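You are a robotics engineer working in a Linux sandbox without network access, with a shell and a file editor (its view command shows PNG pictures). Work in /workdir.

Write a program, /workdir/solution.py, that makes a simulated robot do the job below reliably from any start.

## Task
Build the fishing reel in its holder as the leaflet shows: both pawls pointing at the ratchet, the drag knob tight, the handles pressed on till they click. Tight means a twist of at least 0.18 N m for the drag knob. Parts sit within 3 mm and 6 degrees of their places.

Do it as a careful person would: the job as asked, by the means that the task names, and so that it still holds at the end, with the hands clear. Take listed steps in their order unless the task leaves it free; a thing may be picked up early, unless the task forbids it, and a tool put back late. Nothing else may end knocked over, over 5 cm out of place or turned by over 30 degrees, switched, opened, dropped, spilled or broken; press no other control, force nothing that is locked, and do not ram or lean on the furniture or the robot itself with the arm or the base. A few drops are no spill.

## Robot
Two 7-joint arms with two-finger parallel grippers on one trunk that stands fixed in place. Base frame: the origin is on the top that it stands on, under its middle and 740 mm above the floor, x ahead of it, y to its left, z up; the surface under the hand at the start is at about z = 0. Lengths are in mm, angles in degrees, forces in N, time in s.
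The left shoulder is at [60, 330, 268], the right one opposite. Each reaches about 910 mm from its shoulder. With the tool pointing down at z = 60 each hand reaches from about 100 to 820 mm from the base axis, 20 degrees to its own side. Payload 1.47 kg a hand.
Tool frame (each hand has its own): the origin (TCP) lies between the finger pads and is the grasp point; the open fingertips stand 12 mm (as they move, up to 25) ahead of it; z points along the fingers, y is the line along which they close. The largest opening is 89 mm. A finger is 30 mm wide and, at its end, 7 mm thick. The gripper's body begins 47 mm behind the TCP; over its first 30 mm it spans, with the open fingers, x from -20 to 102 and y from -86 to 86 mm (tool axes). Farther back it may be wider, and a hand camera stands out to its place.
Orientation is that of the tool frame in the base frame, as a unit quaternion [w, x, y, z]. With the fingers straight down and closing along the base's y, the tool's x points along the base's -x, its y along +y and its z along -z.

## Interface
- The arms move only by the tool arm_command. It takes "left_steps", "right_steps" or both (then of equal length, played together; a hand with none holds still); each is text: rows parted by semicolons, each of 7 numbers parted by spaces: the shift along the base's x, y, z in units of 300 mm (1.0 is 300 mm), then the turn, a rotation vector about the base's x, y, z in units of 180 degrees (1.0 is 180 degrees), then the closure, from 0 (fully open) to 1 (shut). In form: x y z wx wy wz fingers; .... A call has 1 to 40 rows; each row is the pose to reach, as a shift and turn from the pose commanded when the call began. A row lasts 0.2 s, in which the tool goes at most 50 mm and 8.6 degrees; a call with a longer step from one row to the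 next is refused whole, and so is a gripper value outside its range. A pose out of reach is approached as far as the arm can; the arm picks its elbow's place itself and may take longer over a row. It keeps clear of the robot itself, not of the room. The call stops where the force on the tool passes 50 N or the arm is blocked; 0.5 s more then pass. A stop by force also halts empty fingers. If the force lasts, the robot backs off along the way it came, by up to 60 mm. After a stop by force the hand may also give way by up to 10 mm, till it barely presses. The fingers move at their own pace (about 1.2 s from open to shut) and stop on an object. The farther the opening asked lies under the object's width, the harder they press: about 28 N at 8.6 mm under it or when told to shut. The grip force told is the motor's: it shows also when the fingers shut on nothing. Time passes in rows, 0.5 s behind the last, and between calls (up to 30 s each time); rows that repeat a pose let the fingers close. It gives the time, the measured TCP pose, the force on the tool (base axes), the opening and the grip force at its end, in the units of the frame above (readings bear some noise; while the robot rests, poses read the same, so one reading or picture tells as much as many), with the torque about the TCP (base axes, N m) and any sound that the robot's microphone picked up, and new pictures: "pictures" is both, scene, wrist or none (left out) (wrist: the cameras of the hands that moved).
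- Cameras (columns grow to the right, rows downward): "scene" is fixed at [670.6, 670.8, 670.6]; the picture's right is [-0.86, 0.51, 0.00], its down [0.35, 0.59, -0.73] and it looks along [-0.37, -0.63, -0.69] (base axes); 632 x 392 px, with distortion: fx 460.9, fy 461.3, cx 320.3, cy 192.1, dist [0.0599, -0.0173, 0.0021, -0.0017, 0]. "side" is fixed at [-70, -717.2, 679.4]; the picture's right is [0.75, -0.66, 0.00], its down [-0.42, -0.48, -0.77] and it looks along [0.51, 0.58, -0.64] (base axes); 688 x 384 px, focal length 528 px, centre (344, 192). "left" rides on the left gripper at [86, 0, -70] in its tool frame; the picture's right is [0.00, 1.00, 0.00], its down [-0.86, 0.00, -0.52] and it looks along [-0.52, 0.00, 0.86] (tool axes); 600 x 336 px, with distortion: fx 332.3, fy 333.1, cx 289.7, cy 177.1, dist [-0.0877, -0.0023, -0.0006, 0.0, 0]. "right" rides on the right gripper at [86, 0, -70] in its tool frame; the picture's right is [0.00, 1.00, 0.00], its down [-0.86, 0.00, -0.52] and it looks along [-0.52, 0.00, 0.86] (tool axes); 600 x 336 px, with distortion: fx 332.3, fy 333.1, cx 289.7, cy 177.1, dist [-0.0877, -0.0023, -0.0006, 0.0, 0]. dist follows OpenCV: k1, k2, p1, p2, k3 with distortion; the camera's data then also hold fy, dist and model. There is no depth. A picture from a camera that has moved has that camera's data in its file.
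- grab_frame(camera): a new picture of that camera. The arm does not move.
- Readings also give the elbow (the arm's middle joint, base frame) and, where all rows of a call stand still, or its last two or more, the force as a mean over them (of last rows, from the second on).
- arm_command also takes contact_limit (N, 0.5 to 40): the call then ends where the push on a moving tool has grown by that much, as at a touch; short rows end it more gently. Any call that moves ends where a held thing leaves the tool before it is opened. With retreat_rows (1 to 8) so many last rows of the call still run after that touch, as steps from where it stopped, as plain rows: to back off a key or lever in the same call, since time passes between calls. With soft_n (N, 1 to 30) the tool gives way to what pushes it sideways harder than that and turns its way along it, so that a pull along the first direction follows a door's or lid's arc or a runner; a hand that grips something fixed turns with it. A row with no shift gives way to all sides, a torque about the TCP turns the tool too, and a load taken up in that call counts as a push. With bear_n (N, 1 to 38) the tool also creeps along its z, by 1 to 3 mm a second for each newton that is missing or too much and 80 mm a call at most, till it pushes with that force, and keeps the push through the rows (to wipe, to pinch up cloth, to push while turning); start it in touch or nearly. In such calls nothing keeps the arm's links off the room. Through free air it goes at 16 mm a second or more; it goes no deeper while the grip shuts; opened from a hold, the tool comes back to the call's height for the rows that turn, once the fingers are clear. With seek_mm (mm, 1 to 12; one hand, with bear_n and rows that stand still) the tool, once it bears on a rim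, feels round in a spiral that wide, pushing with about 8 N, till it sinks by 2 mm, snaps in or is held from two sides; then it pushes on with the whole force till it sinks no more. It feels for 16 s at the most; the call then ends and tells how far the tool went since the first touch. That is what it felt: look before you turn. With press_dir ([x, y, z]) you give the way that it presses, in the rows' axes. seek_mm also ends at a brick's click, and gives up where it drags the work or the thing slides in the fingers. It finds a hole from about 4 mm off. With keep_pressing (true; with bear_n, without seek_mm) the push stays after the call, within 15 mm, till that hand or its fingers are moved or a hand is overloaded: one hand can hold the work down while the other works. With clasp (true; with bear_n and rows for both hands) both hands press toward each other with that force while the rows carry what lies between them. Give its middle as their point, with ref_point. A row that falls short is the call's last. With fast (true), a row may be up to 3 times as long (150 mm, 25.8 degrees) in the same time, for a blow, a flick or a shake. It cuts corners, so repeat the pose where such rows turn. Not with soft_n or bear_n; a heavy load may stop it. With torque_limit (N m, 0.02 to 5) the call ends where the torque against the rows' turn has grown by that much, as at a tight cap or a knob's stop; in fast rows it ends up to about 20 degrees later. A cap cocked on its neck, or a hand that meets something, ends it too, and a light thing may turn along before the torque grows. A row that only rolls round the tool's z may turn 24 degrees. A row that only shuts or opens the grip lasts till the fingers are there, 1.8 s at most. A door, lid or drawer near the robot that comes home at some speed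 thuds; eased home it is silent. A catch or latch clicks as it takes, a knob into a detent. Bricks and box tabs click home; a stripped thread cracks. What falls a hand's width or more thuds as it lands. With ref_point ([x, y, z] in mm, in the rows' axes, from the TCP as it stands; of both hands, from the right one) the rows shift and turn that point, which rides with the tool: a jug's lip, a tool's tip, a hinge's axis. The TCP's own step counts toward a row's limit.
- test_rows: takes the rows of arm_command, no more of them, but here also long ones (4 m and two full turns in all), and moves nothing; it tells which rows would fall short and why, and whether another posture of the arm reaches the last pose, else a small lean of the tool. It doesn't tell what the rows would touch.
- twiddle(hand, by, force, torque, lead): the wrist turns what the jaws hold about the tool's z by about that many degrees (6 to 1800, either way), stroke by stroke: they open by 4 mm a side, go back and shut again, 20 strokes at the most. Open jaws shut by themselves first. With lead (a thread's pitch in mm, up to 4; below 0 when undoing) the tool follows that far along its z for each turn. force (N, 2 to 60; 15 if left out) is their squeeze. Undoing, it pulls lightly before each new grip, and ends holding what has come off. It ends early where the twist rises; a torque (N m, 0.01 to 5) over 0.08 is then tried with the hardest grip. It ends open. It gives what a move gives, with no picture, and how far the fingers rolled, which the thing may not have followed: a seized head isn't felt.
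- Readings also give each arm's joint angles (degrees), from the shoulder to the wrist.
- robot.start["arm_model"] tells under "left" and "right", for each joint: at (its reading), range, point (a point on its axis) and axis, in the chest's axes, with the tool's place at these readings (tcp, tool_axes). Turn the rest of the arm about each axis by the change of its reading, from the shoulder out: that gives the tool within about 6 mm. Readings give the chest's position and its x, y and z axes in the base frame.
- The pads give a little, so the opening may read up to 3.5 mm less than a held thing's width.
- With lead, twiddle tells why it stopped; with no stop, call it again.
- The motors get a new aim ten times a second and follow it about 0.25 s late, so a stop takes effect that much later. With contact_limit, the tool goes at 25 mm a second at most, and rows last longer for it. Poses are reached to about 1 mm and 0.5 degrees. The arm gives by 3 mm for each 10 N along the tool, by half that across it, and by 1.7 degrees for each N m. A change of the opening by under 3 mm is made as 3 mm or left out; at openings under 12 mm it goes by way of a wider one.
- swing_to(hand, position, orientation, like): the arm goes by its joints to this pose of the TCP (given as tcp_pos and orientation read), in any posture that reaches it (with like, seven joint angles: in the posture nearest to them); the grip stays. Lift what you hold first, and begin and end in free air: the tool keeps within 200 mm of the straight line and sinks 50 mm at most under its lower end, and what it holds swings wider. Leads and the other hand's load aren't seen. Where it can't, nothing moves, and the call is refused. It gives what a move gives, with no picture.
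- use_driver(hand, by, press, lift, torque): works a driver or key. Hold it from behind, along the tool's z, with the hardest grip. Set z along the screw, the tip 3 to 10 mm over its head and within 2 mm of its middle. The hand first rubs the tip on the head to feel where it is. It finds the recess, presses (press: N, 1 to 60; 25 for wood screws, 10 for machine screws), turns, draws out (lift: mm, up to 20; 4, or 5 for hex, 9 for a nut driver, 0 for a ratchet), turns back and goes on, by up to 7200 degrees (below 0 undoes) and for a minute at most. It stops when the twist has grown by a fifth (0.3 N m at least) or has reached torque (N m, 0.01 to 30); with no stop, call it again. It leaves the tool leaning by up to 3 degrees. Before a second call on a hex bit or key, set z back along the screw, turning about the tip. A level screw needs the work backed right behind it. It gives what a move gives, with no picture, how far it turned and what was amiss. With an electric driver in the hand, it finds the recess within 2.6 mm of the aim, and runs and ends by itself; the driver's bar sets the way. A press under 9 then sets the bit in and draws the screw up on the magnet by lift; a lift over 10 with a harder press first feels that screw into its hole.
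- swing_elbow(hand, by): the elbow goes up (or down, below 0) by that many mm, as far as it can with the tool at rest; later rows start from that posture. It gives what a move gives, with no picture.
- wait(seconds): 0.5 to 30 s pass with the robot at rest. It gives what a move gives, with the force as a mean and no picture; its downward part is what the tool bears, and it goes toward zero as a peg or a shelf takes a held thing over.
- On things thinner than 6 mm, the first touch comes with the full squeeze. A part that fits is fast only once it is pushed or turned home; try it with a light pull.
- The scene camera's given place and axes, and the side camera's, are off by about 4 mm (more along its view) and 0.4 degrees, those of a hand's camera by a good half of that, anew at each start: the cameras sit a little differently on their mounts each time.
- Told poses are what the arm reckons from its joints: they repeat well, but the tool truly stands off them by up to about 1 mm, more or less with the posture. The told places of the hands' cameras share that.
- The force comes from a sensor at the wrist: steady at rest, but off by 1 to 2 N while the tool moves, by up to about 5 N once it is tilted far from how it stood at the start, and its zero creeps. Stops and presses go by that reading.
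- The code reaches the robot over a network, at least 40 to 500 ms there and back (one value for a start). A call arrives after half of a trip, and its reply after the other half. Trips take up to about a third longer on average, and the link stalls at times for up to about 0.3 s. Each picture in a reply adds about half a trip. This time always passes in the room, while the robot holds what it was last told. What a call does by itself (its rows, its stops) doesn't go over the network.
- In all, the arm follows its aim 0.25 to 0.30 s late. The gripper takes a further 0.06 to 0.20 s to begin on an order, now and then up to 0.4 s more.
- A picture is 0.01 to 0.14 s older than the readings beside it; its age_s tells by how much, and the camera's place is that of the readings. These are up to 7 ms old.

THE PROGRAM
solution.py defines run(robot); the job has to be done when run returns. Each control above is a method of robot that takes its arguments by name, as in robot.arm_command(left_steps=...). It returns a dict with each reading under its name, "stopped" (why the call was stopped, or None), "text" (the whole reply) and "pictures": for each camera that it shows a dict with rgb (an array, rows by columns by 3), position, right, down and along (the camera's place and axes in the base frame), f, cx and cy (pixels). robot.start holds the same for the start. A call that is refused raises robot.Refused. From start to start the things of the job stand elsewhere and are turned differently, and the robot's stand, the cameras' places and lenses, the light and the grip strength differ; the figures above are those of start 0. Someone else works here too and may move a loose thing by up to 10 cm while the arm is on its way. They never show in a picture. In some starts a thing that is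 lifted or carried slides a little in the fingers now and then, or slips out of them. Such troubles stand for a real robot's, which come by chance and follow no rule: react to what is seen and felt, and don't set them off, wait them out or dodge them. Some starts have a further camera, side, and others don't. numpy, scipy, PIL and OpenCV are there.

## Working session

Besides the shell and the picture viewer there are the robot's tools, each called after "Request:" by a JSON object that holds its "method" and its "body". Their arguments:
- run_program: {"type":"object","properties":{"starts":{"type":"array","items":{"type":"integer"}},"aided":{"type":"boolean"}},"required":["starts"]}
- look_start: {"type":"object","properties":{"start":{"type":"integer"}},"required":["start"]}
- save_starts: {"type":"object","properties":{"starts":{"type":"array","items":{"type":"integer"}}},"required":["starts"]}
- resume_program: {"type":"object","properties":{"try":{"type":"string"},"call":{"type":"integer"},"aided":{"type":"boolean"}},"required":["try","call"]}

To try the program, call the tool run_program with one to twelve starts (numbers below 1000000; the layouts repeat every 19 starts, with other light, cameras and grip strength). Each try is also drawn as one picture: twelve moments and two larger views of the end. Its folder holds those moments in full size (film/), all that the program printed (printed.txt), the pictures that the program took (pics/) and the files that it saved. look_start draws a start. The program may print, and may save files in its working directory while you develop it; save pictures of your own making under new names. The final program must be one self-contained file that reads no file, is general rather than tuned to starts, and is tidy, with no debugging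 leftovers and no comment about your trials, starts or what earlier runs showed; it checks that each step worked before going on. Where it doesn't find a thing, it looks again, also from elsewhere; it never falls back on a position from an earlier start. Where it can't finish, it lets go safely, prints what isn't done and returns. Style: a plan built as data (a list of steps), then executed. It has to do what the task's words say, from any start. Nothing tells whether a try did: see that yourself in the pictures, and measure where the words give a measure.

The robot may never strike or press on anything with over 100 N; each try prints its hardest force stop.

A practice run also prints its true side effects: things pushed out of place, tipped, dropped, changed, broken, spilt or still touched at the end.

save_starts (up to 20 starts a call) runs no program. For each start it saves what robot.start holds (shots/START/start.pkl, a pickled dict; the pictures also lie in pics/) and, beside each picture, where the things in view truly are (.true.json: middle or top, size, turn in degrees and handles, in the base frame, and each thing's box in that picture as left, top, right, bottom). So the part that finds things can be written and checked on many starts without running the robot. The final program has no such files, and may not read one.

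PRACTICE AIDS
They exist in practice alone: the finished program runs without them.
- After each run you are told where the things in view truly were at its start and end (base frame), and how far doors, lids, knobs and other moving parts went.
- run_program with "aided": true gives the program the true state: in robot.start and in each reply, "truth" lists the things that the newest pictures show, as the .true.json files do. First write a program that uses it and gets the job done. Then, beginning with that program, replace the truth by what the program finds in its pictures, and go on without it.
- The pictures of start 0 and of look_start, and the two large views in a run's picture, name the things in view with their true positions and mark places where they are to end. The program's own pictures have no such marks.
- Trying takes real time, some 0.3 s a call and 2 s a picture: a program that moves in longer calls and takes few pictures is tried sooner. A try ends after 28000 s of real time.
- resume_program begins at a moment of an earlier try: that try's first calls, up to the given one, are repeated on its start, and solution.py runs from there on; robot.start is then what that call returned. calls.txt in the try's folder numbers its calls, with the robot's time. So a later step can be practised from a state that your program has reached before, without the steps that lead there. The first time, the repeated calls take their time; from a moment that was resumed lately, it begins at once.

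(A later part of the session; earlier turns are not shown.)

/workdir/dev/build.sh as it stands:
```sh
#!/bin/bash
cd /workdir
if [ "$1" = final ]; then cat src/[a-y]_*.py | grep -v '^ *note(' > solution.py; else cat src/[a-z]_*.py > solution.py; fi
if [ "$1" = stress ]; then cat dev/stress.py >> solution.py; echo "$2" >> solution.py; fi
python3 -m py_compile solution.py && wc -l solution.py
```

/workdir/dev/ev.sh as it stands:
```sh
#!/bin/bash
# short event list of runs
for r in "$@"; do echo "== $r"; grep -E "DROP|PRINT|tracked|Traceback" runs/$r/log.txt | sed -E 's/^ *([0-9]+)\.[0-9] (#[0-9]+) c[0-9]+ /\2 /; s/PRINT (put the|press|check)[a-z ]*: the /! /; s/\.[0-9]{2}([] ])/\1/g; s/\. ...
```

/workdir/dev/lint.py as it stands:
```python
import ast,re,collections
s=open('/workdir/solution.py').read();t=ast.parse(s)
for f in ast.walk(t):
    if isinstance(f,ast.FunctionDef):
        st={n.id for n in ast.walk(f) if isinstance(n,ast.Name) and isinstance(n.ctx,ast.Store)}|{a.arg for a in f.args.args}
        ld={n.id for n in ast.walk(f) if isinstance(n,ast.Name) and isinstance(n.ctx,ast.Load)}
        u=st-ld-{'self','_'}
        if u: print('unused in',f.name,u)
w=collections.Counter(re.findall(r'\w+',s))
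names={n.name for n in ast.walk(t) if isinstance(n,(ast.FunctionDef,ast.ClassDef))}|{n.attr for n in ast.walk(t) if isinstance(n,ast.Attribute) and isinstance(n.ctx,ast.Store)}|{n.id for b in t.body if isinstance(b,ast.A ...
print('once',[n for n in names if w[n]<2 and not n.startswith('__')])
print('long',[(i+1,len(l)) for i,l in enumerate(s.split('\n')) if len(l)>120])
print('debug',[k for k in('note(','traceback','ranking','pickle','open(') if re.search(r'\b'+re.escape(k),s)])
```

```bash
cd /workdir; dev/ev.sh $(ls runs | grep ^028) ; for r in runs/028*; do echo -n "$r twist: "; grep " turn " $r/log.txt | tail -1 | awk '{printf "%s ", $6}'; grep " knob " $r/log.txt | grep -v -E "STEP|load|check|pick|lowered|recog" | tail -1 | cut -d' ' -f4- | tr '\n' ' '; grep -c "snap" $r/log.txt; done; for s in 85 87 89 91; do grep -E " check (pawl|ratchet)" runs/028_start$s/log.txt | cut -c1-110 | sed "s/^/$s /"; done
```

```text
== 028_start83
#48 ! pawl does not sit as it should; #69 tracked pawl[408 144 6 y-25 t82] 0.42; #75 tracked pawl[262 142 0 y-45 t0] 0.65; #129 tracked handle[537 -365 0 y-15 t0] 0.68; #135 PRINT The reel is built.; 
== 028_start84
#87 ! handle is no longer where it was; #111 PRINT The reel is built.; 
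== 028_start85
#48 ! arm cannot go there: it found no way there; nothing moved; #110 PRINT The reel is built.; 
== 028_start86
#37 ! arm cannot go there: it found no way there; nothing moved; #54 ! pawl does not sit as it should; #117 PRINT The reel is built.; 
== 028_start87
#37 ! pawl is not in the fingers as it should be; #40 tracked pawl[376 305 0 y133 t0] 0.59; #48 tracked pawl[584 98 0 y162 t0] 0.56; #111 PRINT The reel is built.; 
== 028_start88
#87 tracked handle[387 -77 70 y107 t88] 0.42; #117 ! arm cannot go there: it found no way there; nothing moved; #145 PRINT The reel is built.; 
== 028_start89
#106 PRINT The reel is built.; 
== 028_start90
#51 tracked pawl[554 285 0 y-175 t0] 0.80; #57 tracked pawl[319 139 0 y48 t0] 0.72; #114 PRINT The reel is built.; 
== 028_start91
#32 ! ratchet is no longer where it was; #146 PRINT The reel is built.; 
== 028_start92
#100 PRINT The reel is built.; 
== 028_start93
#38 ! pawl is not in the fingers as it should be; #41 tracked pawl[522 127 0 y-44 t0] 0.67; #97 ! fingers met something beside the handle; #100 tracked handle[551 -328 7 y39 t88] 0.59; #116 PRINT The reel is built.; 
== 028_start94
#36 tracked ratchet[267 490 0 y3 t0] 0.32; #69 tracked spool[113 -147 0 y81 t0] 0.67; #75 tracked spool[218 106 0 y59 t0] 0.63; #121 PRINT The reel is built.; 
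runs/028_start83 twist: 0.32 knob 0.78 [-0.11 -0.17 60.97] 2
runs/028_start84 twist: 0.31 c427 knob 0.77 [-0.24 -0.11 60.41] 2
runs/028_start85 twist: 0.27 c506 knob 0.76 [-0.37  0.01 60.83] 2
runs/028_start86 twist: 0.27 c510 knob 0.71 [-0.01 -0.18 60.25] 2
runs/028_start87 twist: 0.30 c447 knob 0.76 [ 0.08 -0.22 61.14] 2
runs/028_start88 twist: 0.31 c408 knob 0.78 [ 0.02  0.01 60.26] 2
runs/028_start89 twist: 0.29 c418 knob 0.81 [ 0.08  0.04 61.64] 2
runs/028_start90 twist: 0.29 c488 knob 0.80 [-0.03  0.05 61.24] 2
runs/028_start91 twist: 0.28 c594 knob 0.82 [ 0.04  0.08 61.35] 2
runs/028_start92 twist: 0.28 c427 knob 0.77 [ 0.45  0.   60.87] 2
runs/028_start93 twist: 0.30 c440 knob 0.77 [ 0.04 -0.13 60.39] 2
runs/028_start94 twist: 0.32 knob 0.77 [-0.13  0.05 61.16] 2
85  351.2 #42 c213 check ratchet[275.11 -50.74 20.07 y-6.0 t0.0] 0.59 [-0.06 -0.31  0.06] 8.64 [0.58 0.59 0.58]
85  393.7 #48 c241 check pawl[275.46 -82.26 20.06 y89.7 t0.0] 0.80 [0.35 0.11 0.14] -0.77 [0.8  0.62 0.62 0.65 0.
85  505.7 #59 c308 check pawl[275.26 -17.79 19.96 y-90.8 t0.0] 0.72 [ 0.45 -0.08  0.05] -0.92 [0.72 0.57 0.51 0.5
85  560.5 #67 c346 check pawl[275.34 -81.83 20.25 y89.6 t0.0] 0.73 [0.43 0.13 0.17] -0.62 [0.73 0.56 0.52 0.57 0.
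85  564.8 #68 c350 check pawl[275.19 -17.97 20.09 y-90.1 t0.0] 0.71 [ 0.53 -0.06 -0.02] -0.32 [0.71 0.52 0.48 0.5
87  229.8 #34 c151 check ratchet[376.22 -150.17 19.50 y-27.3 t0.0] 0.55 [ 0.2   0.12 -0.43] 3.21 [0.55 0.55 0.51]
87  259.0 #38 c171 check pawl[375.73 -182.52 19.86 y89.5 t0.0] 0.05 [ 0.03 -0.28 -0.26] -0.00 [ 0.05 -0.01 -0.02 
87  321.9 #46 c207 check pawl[375.51 -182.46 20.20 y89.6 t0.0] 0.75 [0.   0.11 0.29] 0.07 [0.75 0.55 0.55 0.6  0.
87  402.1 #54 c250 check pawl[377.02 -116.72 20.14 y-90.3 t0.0] 0.76 [-0.35  0.29  0.16] 0.18 [0.76 0.64 0.6  0.5
87  462.4 #62 c290 check pawl[375.82 -182.54 20.31 y89.4 t0.0] 0.73 [0.03 0.07 0.27] 0.13 [0.73 0.54 0.55 0.59 0.
87  466.6 #63 c294 check pawl[376.90 -117.50 20.29 y-88.5 t0.0] 0.74 [-0.19  0.18  0.25] 2.26 [0.74 0.62 0.6  0.5
89  232.6 #34 c157 check ratchet[326.04 -101.21 19.90 y-91.6 t0.0] 0.60 [ 0.47  0.35 -0.07] 13.40 [0.56 0.57 0.6 
89  287.1 #40 c188 check pawl[326.90 -132.26 19.51 y88.6 t0.0] 0.89 [ 0.15 -0.35 -0.15] -1.89 [0.89 0.64 0.64 0.6
89  334.5 #46 c217 check pawl[326.19 -68.86 19.74 y-89.4 t0.0] 0.82 [ 0.5   0.03 -0.11] 0.57 [0.82 0.66 0.66 0.64
89  390.7 #54 c255 check pawl[326.65 -132.99 19.73 y88.0 t0.0] 0.83 [ 0.14 -0.37 -0.22] -2.01 [0.83 0.65 0.64 0.6
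89  394.9 #55 c259 check pawl[326.29 -68.76 19.82 y-88.6 t0.0] 0.83 [ 0.47  0.09 -0.1 ] 1.33 [0.83 0.71 0.65 0.65
91  407.1 #60 c255 check ratchet[375.53 -149.67 19.85 y-92.9 t0.0] 0.62 [-0.17  0.04  0.02] -2.88 [0.62 0.6  0.61
91  453.2 #66 c283 check pawl[375.40 -182.49 20.07 y89.3 t0.0] 0.91 [-0.04 -0.11  0.08] -0.64 [0.91 0.65 0.64 0.6
91  506.0 #72 c312 check pawl[376.02 -117.86 20.06 y-89.4 t0.0] 0.83 [ 0.02  0.38 -0.  ] 0.56 [0.83 0.67 0.65 0.6
91  566.6 #80 c350 check pawl[375.91 -182.84 20.42 y89.6 t0.0] 0.83 [ 0.   -0.1   0.12] -0.49 [0.83 0.64 0.6  0.6
91  571.5 #81 c354 check pawl[376.11 -118.12 20.30 y-88.8 t0.0] 0.81 [ 0.08  0.35 -0.03] 1.16 [0.81 0.65 0.57 0.6
```

View /workdir/runs/028_start87/film.png

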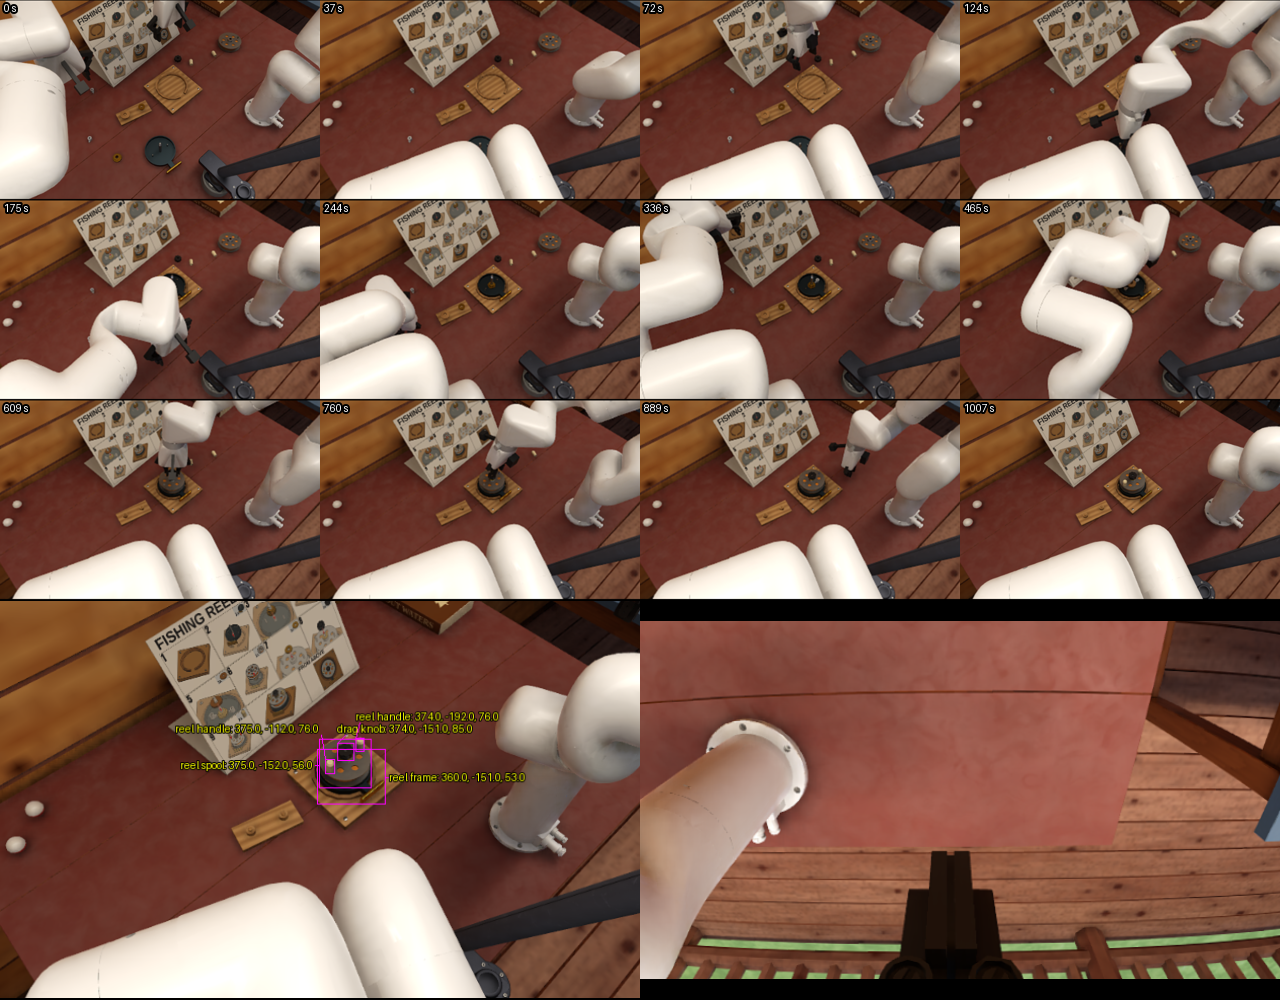

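```bash
cd /workdir; grep -B4 "not in the fingers" runs/028_start87/log.txt runs/028_start93/log.txt | cut -c1-190 | sed 's#runs/028_##; s#/log.txt##'; echo; grep -E "lowered|check pawl|load pawl|PRINT|gripped" runs/028_start83/log.txt | sed -n '14,44p' | cut -c1-150; echo; grep -E "lowered pawl|check pawl|PRINT" runs/028_start86/log.txt | cut -c1-130
```

```text
start87- 238.6 #35 c157 went left [ 17. -12.  -0. 146.  -0.  46. -30.] [ 1.  0. -1. -0. -0.  0. -0.]
start87- 239.7 #36 c159 pick look pawl[412.03 225.85 0.00 y134.4 t0.0] 0.71
start87- 244.4 #37 c162 pick look pawl[412.14 225.37 0.00 y134.4 t0.0] 0.78
start87- 249.7 #37 c165 gripped 0.0 14 0.46 [-0.3  0.   0. ] [412.05 225.51 28.48 y-45.5 t179.9]
start87: 250.9 #37 c166 PRINT put the pawl on the frame: the pawl is not in the fingers as it should be
--
start93- 259.9 #36 c161 went left [ 14.   4.  -0. 129.  -0.  47. 151.] [ 1.  0. -1. -0.  0.  0. -0.]
start93- 261.1 #37 c163 pick look pawl[498.03 221.79 0.00 y-41.8 t0.0] 0.84
start93- 266.1 #38 c166 pick look pawl[497.96 221.92 0.00 y-42.0 t0.0] 0.88
start93- 271.5 #38 c169 gripped 0.0 14 0.62 [0.4 0.  0.1] [498.17 221.46 28.63 y137.9 t179.7]
start93: 272.8 #38 c170 PRINT put the pawl on the frame: the pawl is not in the fingers as it should be

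 328.5 #47 c207 load pawl[375.27 -18.39 40.08 y-89.4 t0.2] 0.01 0.00 [-0.   0.1  0.   0.   0. ] [-0.1  0.4 -0.  -0.   0. ]
 333.8 #47 c210 lowered pawl 0 [0 0] -0.10 14 [ 0.3 -0.5  0.6] [-0.09  0.38]
 343.1 #48 c216 check pawl[375.74 -17.56 19.89 y-81.9 t0.0] 0.78 [-0.12  0.33  0.05] 7.61 [0.78 0.64 0.57 0.57 0.56 0.58 0.62 0.66 0.65 0.6  0.56 0.58
 343.1 #48 c216 PRINT put the pawl on the frame: the pawl does not sit as it should
 372.1 #50 c229 gripped 13.3 14 0.42 [0.1 0.1 0.3] [375.43 -19.80 55.77 y85.0 t164.9]
 375.4 #51 c232 load pawl[376.11 -17.95 110.75 y-80.1 t0.3] 0.82 0.85 [-0.5  0.4 -0.   0.   0.3] [-0.5  0.4  0.1  0.3  1.4]
 378.2 #52 c235 load pawl[300.26 100.15 110.09 y-81.9 t0.5] 0.85 0.86 [-0.  -0.1  0.   0.  -0. ] [-0.3 -0.1  0.3  0.  -0.3]
 417.3 #55 c255 gripped 13.9 14 0.59 [-0.1 -0.8  0.2] [299.74 99.43 28.36 y-77.7 t179.8]
 420.8 #56 c258 load pawl[299.36 99.93 110.47 y-77.8 t0.2] 0.74 0.75 [ 0.2  0.7  0.  -0.   0.1] [-0.3  0.7  0.3 -1.1 -0.2]
 423.9 #57 c261 load pawl[374.60 -18.41 109.88 y-88.5 t0.2] 0.66 0.68 [ 0.   0.2  0.  -0.  -1. ] [-0.5  0.2  0.5 -0.7 -1.2]
 429.1 #58 c264 load pawl[375.64 -17.93 39.82 y-89.5 t0.1] 0.04 0.04 [-0.   0.1  0.   0.   0. ] [-0.   0.1  0.  -0.   0. ]
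 434.8 #58 c267 lowered pawl 0 [0 0] 0.35 14 [ 0.9 -0.3 -0.3] [0.42 0.44]
 444.1 #59 c273 check pawl[376.03 -17.82 19.85 y-72.9 t0.0] 0.69 [0.13 0.11 0.19] 16.93 [0.67 0.69 0.59 0.55 0.56 0.57 0.6  0.67 0.65 0.59 0.56 0.56]
 444.1 #59 c273 PRINT put the pawl on the frame: the pawl does not sit as it should
 471.3 #61 c286 gripped 13.3 14 0.41 [ 0.3 -0.2 -0.2] [376.73 -20.49 55.39 y90.1 t165.1]
 474.7 #62 c289 load pawl[376.59 -17.13 109.98 y-74.9 t0.2] 0.84 0.84 [0.6 0.4 0.  0.  0. ] [ 0.3  0.4  0.3 -0.2  0.3]
 478.1 #63 c292 load pawl[381.07 100.65 109.88 y-117.8 t0.2] 0.94 0.95 [-0.  -0.   0.  -0.  -0.1] [-0.2 -0.   0.3 -0.1 -0.4]
 518.9 #66 c312 gripped 13.9 14 0.77 [-0.1 -0.4 -0.2] [380.19 101.08 27.87 y-111.3 t179.9]
 520.8 #66 c313 PRINT put the pawl on the frame: the pawl slipped out of the fingers
 529.0 #67 c318 check pawl[376.82 -17.33 19.53 y-87.9 t0.0] 0.12 [ 0.05  0.22 -0.22] 2.57 [0.12 0.06 0.02 0.02 0.03 0.06 0.04 0.06 0.02 0.02 0.   0.02
 583.2 #71 c338 gripped 12.7 13 0.35 [ 1.9 -0.7 -0.6] [397.75 121.76 27.16 y62.7 t122.0]
 586.7 #72 c341 load pawl[409.35 143.95 116.60 y-27.1 t90.5] 0.72 0.78 [ 0.1  0.1  0.   0.  -0.4] [-0.2  0.1  0.4  0.3 -1.6]
 593.2 #73 c345 load pawl[262.18 142.09 112.71 y-41.4 t25.0] 0.83 0.88 [-0.1 -0.   0.   0.  -0. ] [-0.5  0.   0.4 -1.1 -1. ]
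 647.9 #77 c369 gripped 13.9 14 0.41 [ 0.1 -0.7 -0.1] [262.79 142.25 28.16 y-44.9 t179.9]
 651.4 #78 c372 load pawl[261.94 142.03 110.19 y-45.0 t0.1] 0.70 0.74 [ 0.1  0.6  0.  -0.   0.4] [-0.6  0.8  0.8  0.3 -0.2]
 654.7 #79 c375 load pawl[375.98 -17.83 110.15 y-90.2 t0.2] 0.68 0.68 [ 0.1  0.1  0.   0.  -0.3] [-0.3  0.1  0.3 -0.5 -0.4]
 660.0 #80 c378 load pawl[376.80 -17.48 40.10 y-90.1 t0.2] 0.40 0.43 [-0.1  0.3 -0.   0.  -0. ] [-0.2  0.3 -0.3 -0.4 -0. ]
 665.4 #80 c381 lowered pawl 0 [0 0] 0.22 14 [-0.2 -0.5  0. ] [0.35 0.29]
 675.3 #81 c387 check pawl[377.05 -17.40 19.63 y-90.5 t0.0] 0.77 [-0.05  0.37  0.02] 0.04 [0.77 0.64 0.55 0.57 0.58 0.59 0.61 0.65 0.66 0.6  0.55 0.57
 697.2 #84 c402 gripped 36.0 36 0.47 [ 0.3 -0.7  0.4] [463.07 184.76 44.15 y-22.3 t179.9]
 719.4 #87 c415 lowered cork washer 0 [0 0] 0.23 56 [ 0.5 -0.6  0.3] [-0.09 -0.52]

 220.7 #36 c157 PRINT put the ratchet on the frame: the ratchet slipped out of the fingers
 237.8 #37 c167 PRINT put the pawl on the frame: the arm cannot go there: it found no way there; nothing moved
 314.4 #46 c216 lowered pawl 0 [0 0] 0.39 14 [ 0.  -0.3  0.1] [-0.09  0.24]
 323.2 #47 c222 check pawl[374.68 -83.18 20.20 y89.6 t0.0] 0.79 [-0.31 -0.12  0.29] -0.14 [0.79 0.6  0.6  0.63 0.66 0.66 0.63 0.62
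 361.4 #53 c248 lowered pawl 0 [0 0] -0.02 14 [ 0.2 -0.4 -0.2] [ 0.11 -0.18]
 370.0 #54 c254 check pawl[374.36 -17.55 20.08 y-106.5 t0.0] 0.78 [0.11 0.05 0.19] -16.50 [0.78 0.68 0.59 0.6  0.6  0.64 0.62 0.68
 370.0 #54 c254 PRINT put the pawl on the frame: the pawl does not sit as it should
 451.4 #64 c305 lowered pawl 0 [0 0] 0.32 14 [ 0.1 -0.7  0. ] [ 0.54 -0.01]
 460.2 #65 c311 check pawl[374.24 -17.68 20.21 y-90.1 t0.0] 0.80 [-0.02 -0.23  0.49] -0.16 [0.8  0.69 0.63 0.62 0.62 0.66 0.65 0.7
 510.5 #73 c349 check pawl[374.36 -82.69 20.10 y89.1 t0.0] 0.82 [-0.26 -0.17  0.22] -1.00 [0.82 0.63 0.57 0.62 0.65 0.63 0.6  0.62
 514.6 #74 c353 check pawl[373.97 -17.66 20.34 y-89.8 t0.0] 0.81 [-0.   -0.2   0.47] 0.19 [0.81 0.71 0.64 0.61 0.63 0.65 0.66 0.75
1008.9 #117 c652 PRINT The reel is built.
```

```bash
cd /workdir; for s in 85 86 88; do grep -B7 "cannot go there" runs/028_start$s/log.txt | grep -v "^--" | cut -c1-200 | sed -E 's/\.[0-9]+ / /g; s/ +/ /g'; echo; done; grep -c refused runs/028*/log.txt | tr '\n' ' '
```

```text
 405 #48 c245 went left [-26. -30. 7. 146. -83. 16. -23.] [ 1. -0. -1. 0. -0. 0. 0.]
 406 #48 c246 went left [ -4. -23. 11. 150. -125. -19. -1.] [ 1. -0. -0. 0. -1. 0. 1.]
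 406 #48 c246 refused left [ -3 -23 10 150 -125 -19 0.5] [ 15 -16. 15 154 -165 -55 21.83] it found no way there; nothing moved
 408 #48 c247 went left [ 6. -20. 13. 152. -145. -37. 11.] [-1. -0. 1. 0. 1. -0. -1.]
 408 #48 c247 refused left [ 4 -20 14. 152 -144 -37 9.9] [ 15 -16. 15 154 -165 -55 21.83] it found no way there; nothing moved
 409 #48 c248 went left [ 10. -18. 15. 153. -155. -46. 16.] [-1. -1. 1. 0. 1. -0. -1.]
 409 #48 c248 refused left [ 8 -18 16 153 -154 -46 15.3] [ 15 -16. 15 154 -165 -55 21.83] it found no way there; nothing moved
 409 #48 c248 PRINT put the pawl on the frame: the arm cannot go there: it found no way there; nothing moved

 233 #37 c164 refused left [ 10 -8 10 141 -93 -5 46.2] [ -28 -19 14 156 -165 -55 20 ] it found no way there; nothing moved
 235 #37 c165 went left [ -9. -14. 12. 149. -129. -31. 33.] [-0. 0. -0. -0. 0. -0. -1.]
 235 #37 c165 refused left [ -9 -13 12 149 -128 -30 32.5] [ -28 -19 14 156 -165 -55 20 ] it found no way there; nothing moved
 236 #37 c166 went left [ -19. -16. 13. 153. -147. -43. 26.] [ 0. 0. -0. -0. 0. 0. -0.]
 236 #37 c166 refused left [ -18 -16 13 153. -147. -43 26.1] [ -28 -19 14 156 -165 -55 20 ] it found no way there; nothing moved
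 237 #37 c167 went left [ -24. -18. 14. 155. -156. -49. 23.] [ 2. 0. -3. -0. -0. 0. 0.]
 237 #37 c167 refused left [ -21 -17 11 154 -156 -49 23.2] [ -28 -19 14 156 -165 -55 20 ] it found no way there; nothing moved
 237 #37 c167 PRINT put the pawl on the frame: the arm cannot go there: it found no way there; nothing moved

 946 #117 c594 went right [ 11. -40. 43. 153. -84. 20. -52.] [ 1. 1. -1. 0. 0. 1. -1.]
 946 #117 c594 refused right [ 12 -39 42 152 -84 20 -52.7] [ -5 -62 85 160 -168 -23 -103.08] it found no way there; nothing moved
 948 #117 c595 went right [ 4. -51. 64. 157. -126. -1. -78.] [ 1. -0. -1. 1. 3. 0. -4.]
 948 #117 c595 refused right [ 4 -51 63 157 -123 -1 -81.7] [ -5 -62 85 160 -168 -23 -103.08] it found no way there; nothing moved
 949 #117 c596 went right [ -1. -57. 75. 159. -146. -12. -92.] [ 0. -1. -2. 1. 6. -0. -7.]
 949 #117 c596 refused right [ -0 -58 72 160 -140. -12 -99.6] [ -5 -62 85 160 -168 -23 -103.08] it found no way there; nothing moved
 949 #117 c596 refused right [ -0 -58 72 160 -140. -12 -99.6] [ -2 -60 79 160 -154 -18 -101.34] it found no way there; nothing moved
 949 #117 c596 PRINT put the handle on the spool: the arm cannot go there: it found no way there; nothing moved

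runs/028_start83/log.txt:3 runs/028_start84/log.txt:7 runs/028_start85/log.txt:18 runs/028_start86/log.txt:10 runs/028_start87/log.txt:0 runs/028_start88/log.txt:9 runs/028_start89/log.txt:7 runs/028_start90/log.txt:3 runs/028_start91/log.txt:3 runs/028_start92/log.txt:7 runs/028_start93/log.txt:0 runs/028_start94/log.txt:5 
```

```bash
cd /workdir; cp -r src src_028; dev/build.sh final; python3 dev/lint.py; grep -n -E "note\(|traceback|pickle|open\(|truth" solution.py; tail -32 solution.py
```

```text
1861 solution.py
unused in edges {'eye'}
once []
long []
debug []
    Put(HANDLE, on=SPOOL, seat=flat(-40, 0, 25), lead_in=12, slack=4),
    Press(),
    Clear(),
]
ATTEMPTS = 12


def carry_out(step, bench):
    """Tries a step till it works, each time with empty hands; returns whether it did."""
    for arm in bench.arms:
        arm.refused.clear()
    for left in range(ATTEMPTS, 0, -1):
        try:
            for arm in bench.arms:
                arm.rise()
                if arm.load:
                    bench.put_away(arm, anywhere=left <= 2 and isinstance(step, Clear))
            step.do(bench)
            return True
        except Exception as trouble:
            print(f"{step}: {trouble}")
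    return False


def run(robot):
    bench = Bench(robot)
    for number, step in enumerate(PLAN):
        if not carry_out(step, bench):
            carry_out(Clear(), bench)
            print("Not done:", "; ".join(map(str, PLAN[number:])))
            return
    print("The reel is built.")
```

Request:
{"method": "run_program", "body": {"starts": [95,96,97,98,99,100,101,102,103,104,105,106]}}

```text
start 95: the program ran to its end; ended at 1492 s after 827 calls; force stops 0; side effects: none; picture: runs/029_start95/film.png
truly, at the start (base frame, mm): reel frame middle [275.0, 171.0, 37.0], turned 59.0 degrees; brass ratchet middle [462.0, 346.0, 7.0], turned -123.0 degrees; steel pawl middle [369.0, 306.0, 6.0], turned 28.0 degrees; steel pawl middle [421.0, 236.0, 6.0], turned -69.0 degrees; cork washer middle [497.0, 206.0, 23.0], turned -63.0 degrees; reel spool middle [215.0, -217.0, 19.0], turned -46.0 degrees; brass washer middle [528.0, 143.0, 22.0], turned -63.0 degrees; drag knob middle [420.0, -219.0, 8.0], turned -32.0 degrees; reel handle middle [271.0, -356.0, 8.0], turned -37.0 degrees; reel handle middle [519.0, -404.0, 8.0], turned -73.0 degrees; peg board middle [512.0, 174.0, 12.0], turned -63.0 degrees; fishing reel leaflet middle [667.0, -141.0, 133.0], turned -91.0 degrees
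truly, at the end (base frame, mm): reel frame middle [360.0, -51.0, 53.0], turned -90.0 degrees; brass ratchet middle [374.0, -52.0, 26.0], turned 174.0 degrees; cork washer middle [375.0, -51.0, 35.0], turned -90.0 degrees; reel spool middle [375.0, -51.0, 56.0], turned 90.0 degrees; brass washer middle [374.0, -51.0, 75.0], turned -95.0 degrees; drag knob middle [374.0, -51.0, 85.0], turned -12.0 degrees; reel handle middle [374.0, -91.0, 76.0], turned 16.0 degrees; reel handle middle [375.0, -11.0, 76.0], turned 167.0 degrees
put the pawl on the frame: the pawl slipped out of the fingers
put the pawl on the frame: the pawl does not sit as it should
put the pawl on the frame: the pawl does not sit as it should
put the handle on the spool: the fingers met something beside the handle
put the handle on the spool: the handle slipped out of the fingers
put the handle on the spool: the handle slipped out of the fingers
The reel is built.

start 96: the program ran to its end; ended at 1017 s after 632 calls; force stops 0; side effects: none; picture: runs/029_start96/film.png
truly, at the start (base frame, mm): reel frame middle [200.0, 90.0, 37.0], turned -79.0 degrees; brass ratchet middle [286.0, 292.0, 7.0], turned 0.0 degrees; steel pawl middle [365.0, 216.0, 6.0], turned -147.0 degrees; steel pawl middle [307.0, 223.0, 6.0], turned -116.0 degrees; cork washer middle [424.0, 137.0, 23.0], turned -79.0 degrees; reel spool middle [329.0, -351.0, 19.0], turned 37.0 degrees; brass washer middle [438.0, 69.0, 22.0], turned -79.0 degrees; drag knob middle [246.0, -233.0, 8.0], turned 163.0 degrees; reel handle middle [212.0, -342.0, 8.0], turned 87.0 degrees; reel handle middle [458.0, -406.0, 8.0], turned -148.0 degrees; peg board middle [431.0, 103.0, 12.0], turned -79.0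 degrees; fishing reel leaflet middle [615.0, -170.0, 133.0], turned -88.0 degrees
truly, at the end (base frame, mm): reel frame middle [312.0, -100.0, 53.0], turned -91.0 degrees; brass ratchet middle [325.0, -100.0, 26.0], turned -44.0 degrees; steel pawl middle [326.0, -71.0, 26.0], turned -91.0 degrees; steel pawl middle [326.0, -129.0, 26.0], turned 88.0 degrees; cork washer middle [325.0, -100.0, 35.0], turned -107.0 degrees; reel spool middle [326.0, -100.0, 56.0], turned 88.0 degrees; brass washer middle [326.0, -101.0, 75.0], turned -107.0 degrees; drag knob middle [326.0, -100.0, 85.0], turned 164.0 degrees; reel handle middle [327.0, -60.0, 76.0], turned -170.0 degrees; reel handle middle [324.0, -140.0, 76.0], turned 20.0 degrees
put the ratchet on the frame: the ratchet slipped out of the fingers
put the spool on the frame: the spool does not sit as it should
The reel is built.

start 97: the program ran to its end; ended at 995 s after 606 calls; force stops 0; side effects: none; picture: runs/029_start97/film.png
truly, at the start (base frame, mm): reel frame middle [287.0, 222.0, 37.0], turned 91.0 degrees; brass ratchet middle [326.0, 435.0, 7.0], turned 118.0 degrees; steel pawl middle [268.0, 353.0, 6.0], turned 47.0 degrees; steel pawl middle [403.0, 396.0, 6.0], turned 15.0 degrees; cork washer middle [435.0, 324.0, 23.0], turned -107.0 degrees; reel spool middle [285.0, -129.0, 19.0], turned -105.0 degrees; brass washer middle [415.0, 257.0, 22.0], turned -107.0 degrees; drag knob middle [433.0, -126.0, 8.0], turned 58.0 degrees; reel handle middle [336.0, -369.0, 8.0], turned -69.0 degrees; reel handle middle [544.0, -218.0, 8.0], turned -68.0 degrees; peg board middle [425.0, 291.0, 12.0], turned -107.0 degrees; fishing reel leaflet middle [631.0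, 56.0, 133.0], turned -91.0 degrees
truly, at the end (base frame, mm): reel frame middle [360.0, 48.0, 53.0], turned -89.0 degrees; brass ratchet middle [375.0, 49.0, 26.0], turned 52.0 degrees; cork washer middle [375.0, 49.0, 35.0], turned -149.0 degrees; reel spool middle [374.0, 49.0, 56.0], turned -90.0 degrees; brass washer middle [375.0, 49.0, 75.0], turned -134.0 degrees; drag knob middle [374.0, 49.0, 85.0], turned 65.0 degrees; reel handle middle [375.0, 9.0, 76.0], turned 113.0 degrees; reel handle middle [374.0, 89.0, 76.0], turned -60.0 degrees
put the pawl on the frame: the pawl is not in the fingers as it should be
The reel is built.

start 98: the program ran to its end; ended at 901 s after 556 calls; force stops 0; side effects: none; picture: runs/029_start98/film.png
truly, at the start (base frame, mm): reel frame middle [210.0, 96.0, 37.0], turned -30.0 degrees; brass ratchet middle [372.0, 184.0, 7.0], turned -113.0 degrees; steel pawl middle [365.0, 256.0, 6.0], turned -132.0 degrees; steel pawl middle [324.0, 266.0, 6.0], turned -167.0 degrees; cork washer middle [462.0, 220.0, 23.0], turned -53.0 degrees; reel spool middle [358.0, -285.0, 19.0], turned -112.0 degrees; brass washer middle [504.0, 164.0, 22.0], turned -53.0 degrees; drag knob middle [475.0, -219.0, 8.0], turned -41.0 degrees; reel handle middle [206.0, -269.0, 8.0], turned -162.0 degrees; reel handle middle [373.0, -391.0, 8.0], turned -112.0 degrees; fishing reel leaflet middle [667.0, -71.0, 133.0], turned -90.0 degrees; peg board middle [483.0, 192.0, 12.0], turned -53.0 degrees
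truly, at the end (base frame, mm): reel frame middle [362.0, -51.0, 53.0], turned -90.0 degrees; brass ratchet middle [375.0, -51.0, 26.0], turned -129.0 degrees; steel pawl middle [376.0, -79.0, 26.0], turned 90.0 degrees; steel pawl middle [376.0, -23.0, 26.0], turned -90.0 degrees; cork washer middle [375.0, -50.0, 35.0], turned -121.0 degrees; reel spool middle [376.0, -50.0, 56.0], turned -91.0 degrees; brass washer middle [375.0, -51.0, 75.0], turned -122.0 degrees; drag knob middle [376.0, -51.0, 85.0], turned -26.0 degrees; reel handle middle [376.0, -10.0, 76.0], turned 47.0 degrees; reel handle middle [375.0, -90.0, 76.0], turned 36.0 degrees
The reel is built.

start 99: the program ran to its end; ended at 1252 s after 678 calls; force stops 0; side effects: none; picture: runs/029_start99/film.png
truly, at the start (base frame, mm): reel frame middle [252.0, 129.0, 37.0], turned -39.0 degrees; brass ratchet middle [277.0, 335.0, 7.0], turned -5.0 degrees; steel pawl middle [219.0, 280.0, 6.0], turned 65.0 degrees; steel pawl middle [389.0, 230.0, 6.0], turned 45.0 degrees; cork washer middle [489.0, 192.0, 23.0], turned -116.0 degrees; reel spool middle [221.0, -240.0, 19.0], turned 51.0 degrees; brass washer middle [459.0, 129.0, 22.0], turned -116.0 degrees; drag knob middle [470.0, -259.0, 8.0], turned 39.0 degrees; reel handle middle [460.0, -314.0, 8.0], turned 110.0 degrees; reel handle middle [462.0, -407.0, 8.0], turned 100.0 degrees; fishing reel leaflet middle [656.0, -77.0, 133.0], turned -87.0 degrees; peg board middle [474.0, 161.0, 12.0], turned -116.0 degrees
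truly, at the end (base frame, mm): reel frame middle [362.0, -51.0, 53.0], turned -90.0 degrees; brass ratchet middle [376.0, -51.0, 26.0], turned -54.0 degrees; steel pawl middle [376.0, -79.0, 26.0], turned 89.0 degrees; steel pawl middle [376.0, -23.0, 26.0], turned -90.0 degrees; cork washer middle [376.0, -51.0, 35.0], turned -150.0 degrees; reel spool middle [376.0, -51.0, 56.0], turned -90.0 degrees; brass washer middle [377.0, -51.0, 75.0], turned -135.0 degrees; drag knob middle [376.0, -51.0, 85.0], turned 61.0 degrees; reel handle middle [376.0, -11.0, 76.0], turned 32.0 degrees; reel handle middle [376.0, -91.0, 76.0], turned 38.0 degrees
put the pawl on the frame: the pawl does not sit as it should
put the pawl on the frame: the pawl does not sit as it should
The reel is built.

start 100: the program ran to its end; ended at 1189 s after 726 calls; force stops 0; side effects: none; picture: runs/029_start100/film.png
truly, at the start (base frame, mm): reel frame middle [234.0, 188.0, 37.0], turned -38.0 degrees; brass ratchet middle [317.0, 355.0, 7.0], turned 88.0 degrees; steel pawl middle [359.0, 249.0, 6.0], turned 0.0 degrees; steel pawl middle [376.0, 360.0, 6.0], turned 21.0 degrees; cork washer middle [448.0, 254.0, 23.0], turned -91.0 degrees; reel spool middle [395.0, -116.0, 19.0], turned -60.0 degrees; brass washer middle [447.0, 184.0, 22.0], turned -91.0 degrees; drag knob middle [452.0, -246.0, 8.0], turned -15.0 degrees; reel handle middle [340.0, -219.0, 8.0], turned -35.0 degrees; reel handle middle [359.0, -332.0, 8.0], turned 16.0 degrees; fishing reel leaflet middle [641.0, 128.0, 133.0], turned -98.0 degrees; peg board middle [447.0, 219.0, 12.0], turned -91.0 degrees
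truly, at the end (base frame, mm): reel frame middle [360.0, 49.0, 53.0], turned -90.0 degrees; brass ratchet middle [374.0, 49.0, 26.0], turned 28.0 degrees; steel pawl middle [375.0, 20.0, 26.0], turned 91.0 degrees; steel pawl middle [375.0, 77.0, 26.0], turned -89.0 degrees; cork washer middle [374.0, 49.0, 35.0], turned -123.0 degrees; reel spool middle [374.0, 49.0, 56.0], turned -90.0 degrees; brass washer middle [375.0, 49.0, 75.0], turned -120.0 degrees; drag knob middle [374.0, 49.0, 85.0], turned 19.0 degrees; reel handle middle [375.0, 89.0, 76.0], turned 56.0 degrees; reel handle middle [374.0, 9.0, 76.0], turned -40.0 degrees
put the spool on the frame: the spool is no longer where it was
put the spool on the frame: the spool does not sit as it should
The reel is built.

start 101: the program ran to its end; ended at 1177 s after 611 calls; force stops 0; side effects: none; picture: runs/029_start101/film.png
truly, at the start (base frame, mm): reel frame middle [246.0, 444.0, 37.0], turned -106.0 degrees; brass ratchet middle [186.0, 185.0, 7.0], turned 25.0 degrees; steel pawl middle [276.0, 248.0, 6.0], turned 174.0 degrees; steel pawl middle [376.0, 218.0, 6.0], turned 75.0 degrees; cork washer middle [444.0, 278.0, 23.0], turned -73.0 degrees; reel spool middle [164.0, -141.0, 19.0], turned -139.0 degrees; brass washer middle [464.0, 211.0, 22.0], turned -73.0 degrees; drag knob middle [486.0, -124.0, 8.0], turned -50.0 degrees; reel handle middle [373.0, -236.0, 8.0], turned 155.0 degrees; reel handle middle [409.0, -310.0, 8.0], turned 107.0 degrees; fishing reel leaflet middle [640.0, 91.0, 133.0], turned -88.0 degrees; peg board middle [454.0, 245.0, 12.0], turned -73.0 degrees
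truly, at the end (base frame, mm): reel frame middle [360.0, 49.0, 53.0], turned -90.0 degrees; brass ratchet middle [374.0, 49.0, 26.0], turned -22.0 degrees; steel pawl middle [374.0, 20.0, 26.0], turned 90.0 degrees; steel pawl middle [374.0, 77.0, 26.0], turned -91.0 degrees; cork washer middle [374.0, 49.0, 35.0], turned -106.0 degrees; reel spool middle [374.0, 49.0, 56.0], turned 90.0 degrees; brass washer middle [374.0, 49.0, 75.0], turned -107.0 degrees; drag knob middle [374.0, 49.0, 85.0], turned -44.0 degrees; reel handle middle [374.0, 89.0, 76.0], turned 81.0 degrees; reel handle middle [374.0, 9.0, 76.0], turned 46.0 degrees
put the ratchet on the frame: the ratchet slipped out of the fingers
The reel is built.

start 102: the program ran to its end; ended at 1062 s after 653 calls; force stops 0; side effects: none; picture: runs/029_start102/film.png
truly, at the start (base frame, mm): reel frame middle [146.0, 88.0, 37.0], turned 63.0 degrees; brass ratchet middle [310.0, 150.0, 7.0], turned 44.0 degrees; steel pawl middle [284.0, 94.0, 6.0], turned -105.0 degrees; steel pawl middle [551.0, 278.0, 6.0], turned -79.0 degrees; cork washer middle [463.0, 185.0, 23.0], turned -83.0 degrees; reel spool middle [496.0, -185.0, 19.0], turned -8.0 degrees; brass washer middle [472.0, 116.0, 22.0], turned -83.0 degrees; drag knob middle [379.0, -239.0, 8.0], turned 112.0 degrees; reel handle middle [205.0, -230.0, 8.0], turned -149.0 degrees; reel handle middle [391.0, -405.0, 8.0], turned -154.0 degrees; fishing reel leaflet middle [669.0, -50.0, 133.0], turned -90.0 degrees; peg board middle [467.0, 150.0, 12.0], turned -83.0 degrees
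truly, at the end (base frame, mm): reel frame middle [361.0, -51.0, 53.0], turned -90.0 degrees; brass ratchet middle [376.0, -51.0, 26.0], turned 46.0 degrees; steel pawl middle [375.0, -79.0, 26.0], turned 90.0 degrees; steel pawl middle [376.0, -22.0, 26.0], turned -90.0 degrees; cork washer middle [376.0, -51.0, 35.0], turned -120.0 degrees; reel spool middle [376.0, -51.0, 56.0], turned -90.0 degrees; brass washer middle [375.0, -51.0, 75.0], turned -115.0 degrees; drag knob middle [375.0, -51.0, 85.0], turned 124.0 degrees; reel handle middle [375.0, -91.0, 76.0], turned -85.0 degrees
put the handle on the spool: the handle slipped out of the fingers
The reel is built.

start 103: the program ran to its end; ended at 1352 s after 712 calls; force stops 0; side effects: none; picture: runs/029_start103/film.png
truly, at the start (base frame, mm): reel frame middle [223.0, 82.0, 37.0], turned -157.0 degrees; brass ratchet middle [284.0, 317.0, 7.0], turned 57.0 degrees; steel pawl middle [211.0, 264.0, 6.0], turned 163.0 degrees; steel pawl middle [480.0, 118.0, 6.0], turned 107.0 degrees; cork washer middle [363.0, 112.0, 23.0], turned -70.0 degrees; reel spool middle [207.0, -401.0, 19.0], turned 33.0 degrees; brass washer middle [387.0, 46.0, 22.0], turned -70.0 degrees; drag knob middle [450.0, -259.0, 8.0], turned -18.0 degrees; reel handle middle [354.0, -271.0, 13.0], turned -80.0 degrees; reel handle middle [374.0, -435.0, 8.0], turned -2.0 degrees; fishing reel leaflet middle [600.0, -166.0, 133.0], turned -87.0 degrees; peg board middle [375.0, 79.0, 12.0], turned -70.0 degrees
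truly, at the end (base frame, mm): reel frame middle [310.0, -101.0, 53.0], turned -90.0 degrees; brass ratchet middle [324.0, -101.0, 26.0], turned 13.0 degrees; steel pawl middle [325.0, -130.0, 26.0], turned 90.0 degrees; steel pawl middle [324.0, -73.0, 26.0], turned -90.0 degrees; cork washer middle [324.0, -102.0, 35.0], turned -90.0 degrees; reel spool middle [324.0, -101.0, 56.0], turned -90.0 degrees; brass washer middle [324.0, -102.0, 75.0], turned -90.0 degrees; drag knob middle [324.0, -101.0, 85.0], turned 5.0 degrees; reel handle middle [324.0, -141.0, 76.0], turned -50.0 degrees; reel handle middle [324.0, -61.0, 76.0], turned -25.0 degrees
put the pawl on the frame: the pawl is no longer where it was
The reel is built.

start 104: the program ran to its end; ended at 1326 s after 804 calls; force stops 0; side effects: none; picture: runs/029_start104/film.png
truly, at the start (base frame, mm): reel frame middle [441.0, 348.0, 37.0], turned 144.0 degrees; brass ratchet middle [45.0, 229.0, 7.0], turned 145.0 degrees; steel pawl middle [151.0, 216.0, 6.0], turned -29.0 degrees; steel pawl middle [231.0, 219.0, 6.0], turned 111.0 degrees; cork washer middle [308.0, 183.0, 23.0], turned -58.0 degrees; reel spool middle [249.0, -280.0, 19.0], turned -100.0 degrees; brass washer middle [345.0, 124.0, 22.0], turned -58.0 degrees; drag knob middle [367.0, -251.0, 8.0], turned 36.0 degrees; reel handle middle [72.0, -214.0, 8.0], turned -27.0 degrees; reel handle middle [362.0, -341.0, 8.0], turned 74.0 degrees; fishing reel leaflet middle [541.0, -39.0, 133.0], turned -87.0 degrees; peg board middle [326.0, 154.0, 12.0], turned -58.0 degrees; fishing bobber middle [565.0, 510.0, 15.0], turned -90.0 degrees; fishing bobber middle [615.0, 450.0, 15.0], turned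 -90.0 degrees
truly, at the end (base frame, mm): reel frame middle [261.0, -51.0, 53.0], turned -91.0 degrees; brass ratchet middle [275.0, -51.0, 26.0], turned -85.0 degrees; steel pawl middle [275.0, -23.0, 26.0], turned -90.0 degrees; steel pawl middle [274.0, -80.0, 26.0], turned 89.0 degrees; cork washer middle [275.0, -51.0, 35.0], turned -63.0 degrees; reel spool middle [275.0, -51.0, 56.0], turned 89.0 degrees; brass washer middle [275.0, -52.0, 75.0], turned -76.0 degrees; drag knob middle [275.0, -51.0, 85.0], turned 62.0 degrees; reel handle middle [274.0, -91.0, 76.0], turned 61.0 degrees; reel handle middle [275.0, -11.0, 76.0], turned 57.0 degrees
put the ratchet on the frame: the ratchet is no longer where it was
put the pawl on the frame: the arm cannot go there: it found no way there; nothing moved
The reel is built.

start 105: the program ran to its end; ended at 1187 s after 665 calls; force stops 0; side effects: none; picture: runs/029_start105/film.png
truly, at the start (base frame, mm): reel frame middle [332.0, 156.0, 37.0], turned 58.0 degrees; brass ratchet middle [356.0, 357.0, 7.0], turned -164.0 degrees; steel pawl middle [188.0, 308.0, 6.0], turned -60.0 degrees; steel pawl middle [464.0, 313.0, 6.0], turned 22.0 degrees; cork washer middle [463.0, 201.0, 23.0], turned -90.0 degrees; reel spool middle [579.0, -347.0, 19.0], turned 150.0 degrees; brass washer middle [463.0, 131.0, 22.0], turned -90.0 degrees; drag knob middle [415.0, -198.0, 8.0], turned 62.0 degrees; reel handle middle [295.0, -348.0, 8.0], turned -138.0 degrees; reel handle middle [436.0, -276.0, 8.0], turned 56.0 degrees; peg board middle [463.0, 166.0, 12.0], turned -90.0 degrees; fishing reel leaflet middle [642.0, -36.0, 133.0], turned -96.0 degrees
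truly, at the end (base frame, mm): reel frame middle [360.0, -49.0, 53.0], turned -90.0 degrees; cork washer middle [374.0, -49.0, 35.0], turned -135.0 degrees; reel spool middle [375.0, -49.0, 56.0], turned -89.0 degrees; brass washer middle [375.0, -49.0, 75.0], turned -88.0 degrees; drag knob middle [374.0, -49.0, 85.0], turned 78.0 degrees; reel handle middle [374.0, -9.0, 76.0], turned 45.0 degrees; reel handle middle [376.0, -89.0, 76.0], turned 44.0 degrees
put the pawl on the frame: the arm cannot go there: it found no way there; nothing moved
put the brass washer on the frame: the brass washer slipped out of the fingers
The reel is built.

start 106: the program ran to its end; ended at 1127 s after 591 calls; force stops 0; side effects: none; picture: runs/029_start106/film.png
truly, at the start (base frame, mm): reel frame middle [190.0, 70.0, 37.0], turned -96.0 degrees; brass ratchet middle [288.0, 196.0, 7.0], turned 167.0 degrees; steel pawl middle [409.0, 229.0, 6.0], turned 135.0 degrees; steel pawl middle [580.0, 100.0, 6.0], turned 163.0 degrees; cork washer middle [396.0, 74.0, 23.0], turned -103.0 degrees; reel spool middle [377.0, -517.0, 19.0], turned -111.0 degrees; brass washer middle [380.0, 6.0, 22.0], turned -103.0 degrees; drag knob middle [468.0, -275.0, 8.0], turned -113.0 degrees; reel handle middle [415.0, -306.0, 8.0], turned 140.0 degrees; reel handle middle [381.0, -417.0, 8.0], turned 159.0 degrees; fishing reel leaflet middle [653.0, -175.0, 133.0], turned -85.0 degrees; peg board middle [388.0, 40.0, 12.0], turned -103.0 degrees
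truly, at the end (base frame, mm): reel frame middle [361.0, -151.0, 53.0], turned -90.0 degrees; brass ratchet middle [375.0, -152.0, 26.0], turned 135.0 degrees; steel pawl middle [374.0, -123.0, 26.0], turned -90.0 degrees; cork washer middle [375.0, -152.0, 35.0], turned -120.0 degrees; reel spool middle [375.0, -152.0, 56.0], turned -90.0 degrees; brass washer middle [375.0, -151.0, 75.0], turned -120.0 degrees; drag knob middle [375.0, -151.0, 85.0], turned -101.0 degrees; reel handle middle [374.0, -192.0, 76.0], turned 20.0 degrees; reel handle middle [375.0, -112.0, 76.0], turned 167.0 degrees
The reel is built.
```

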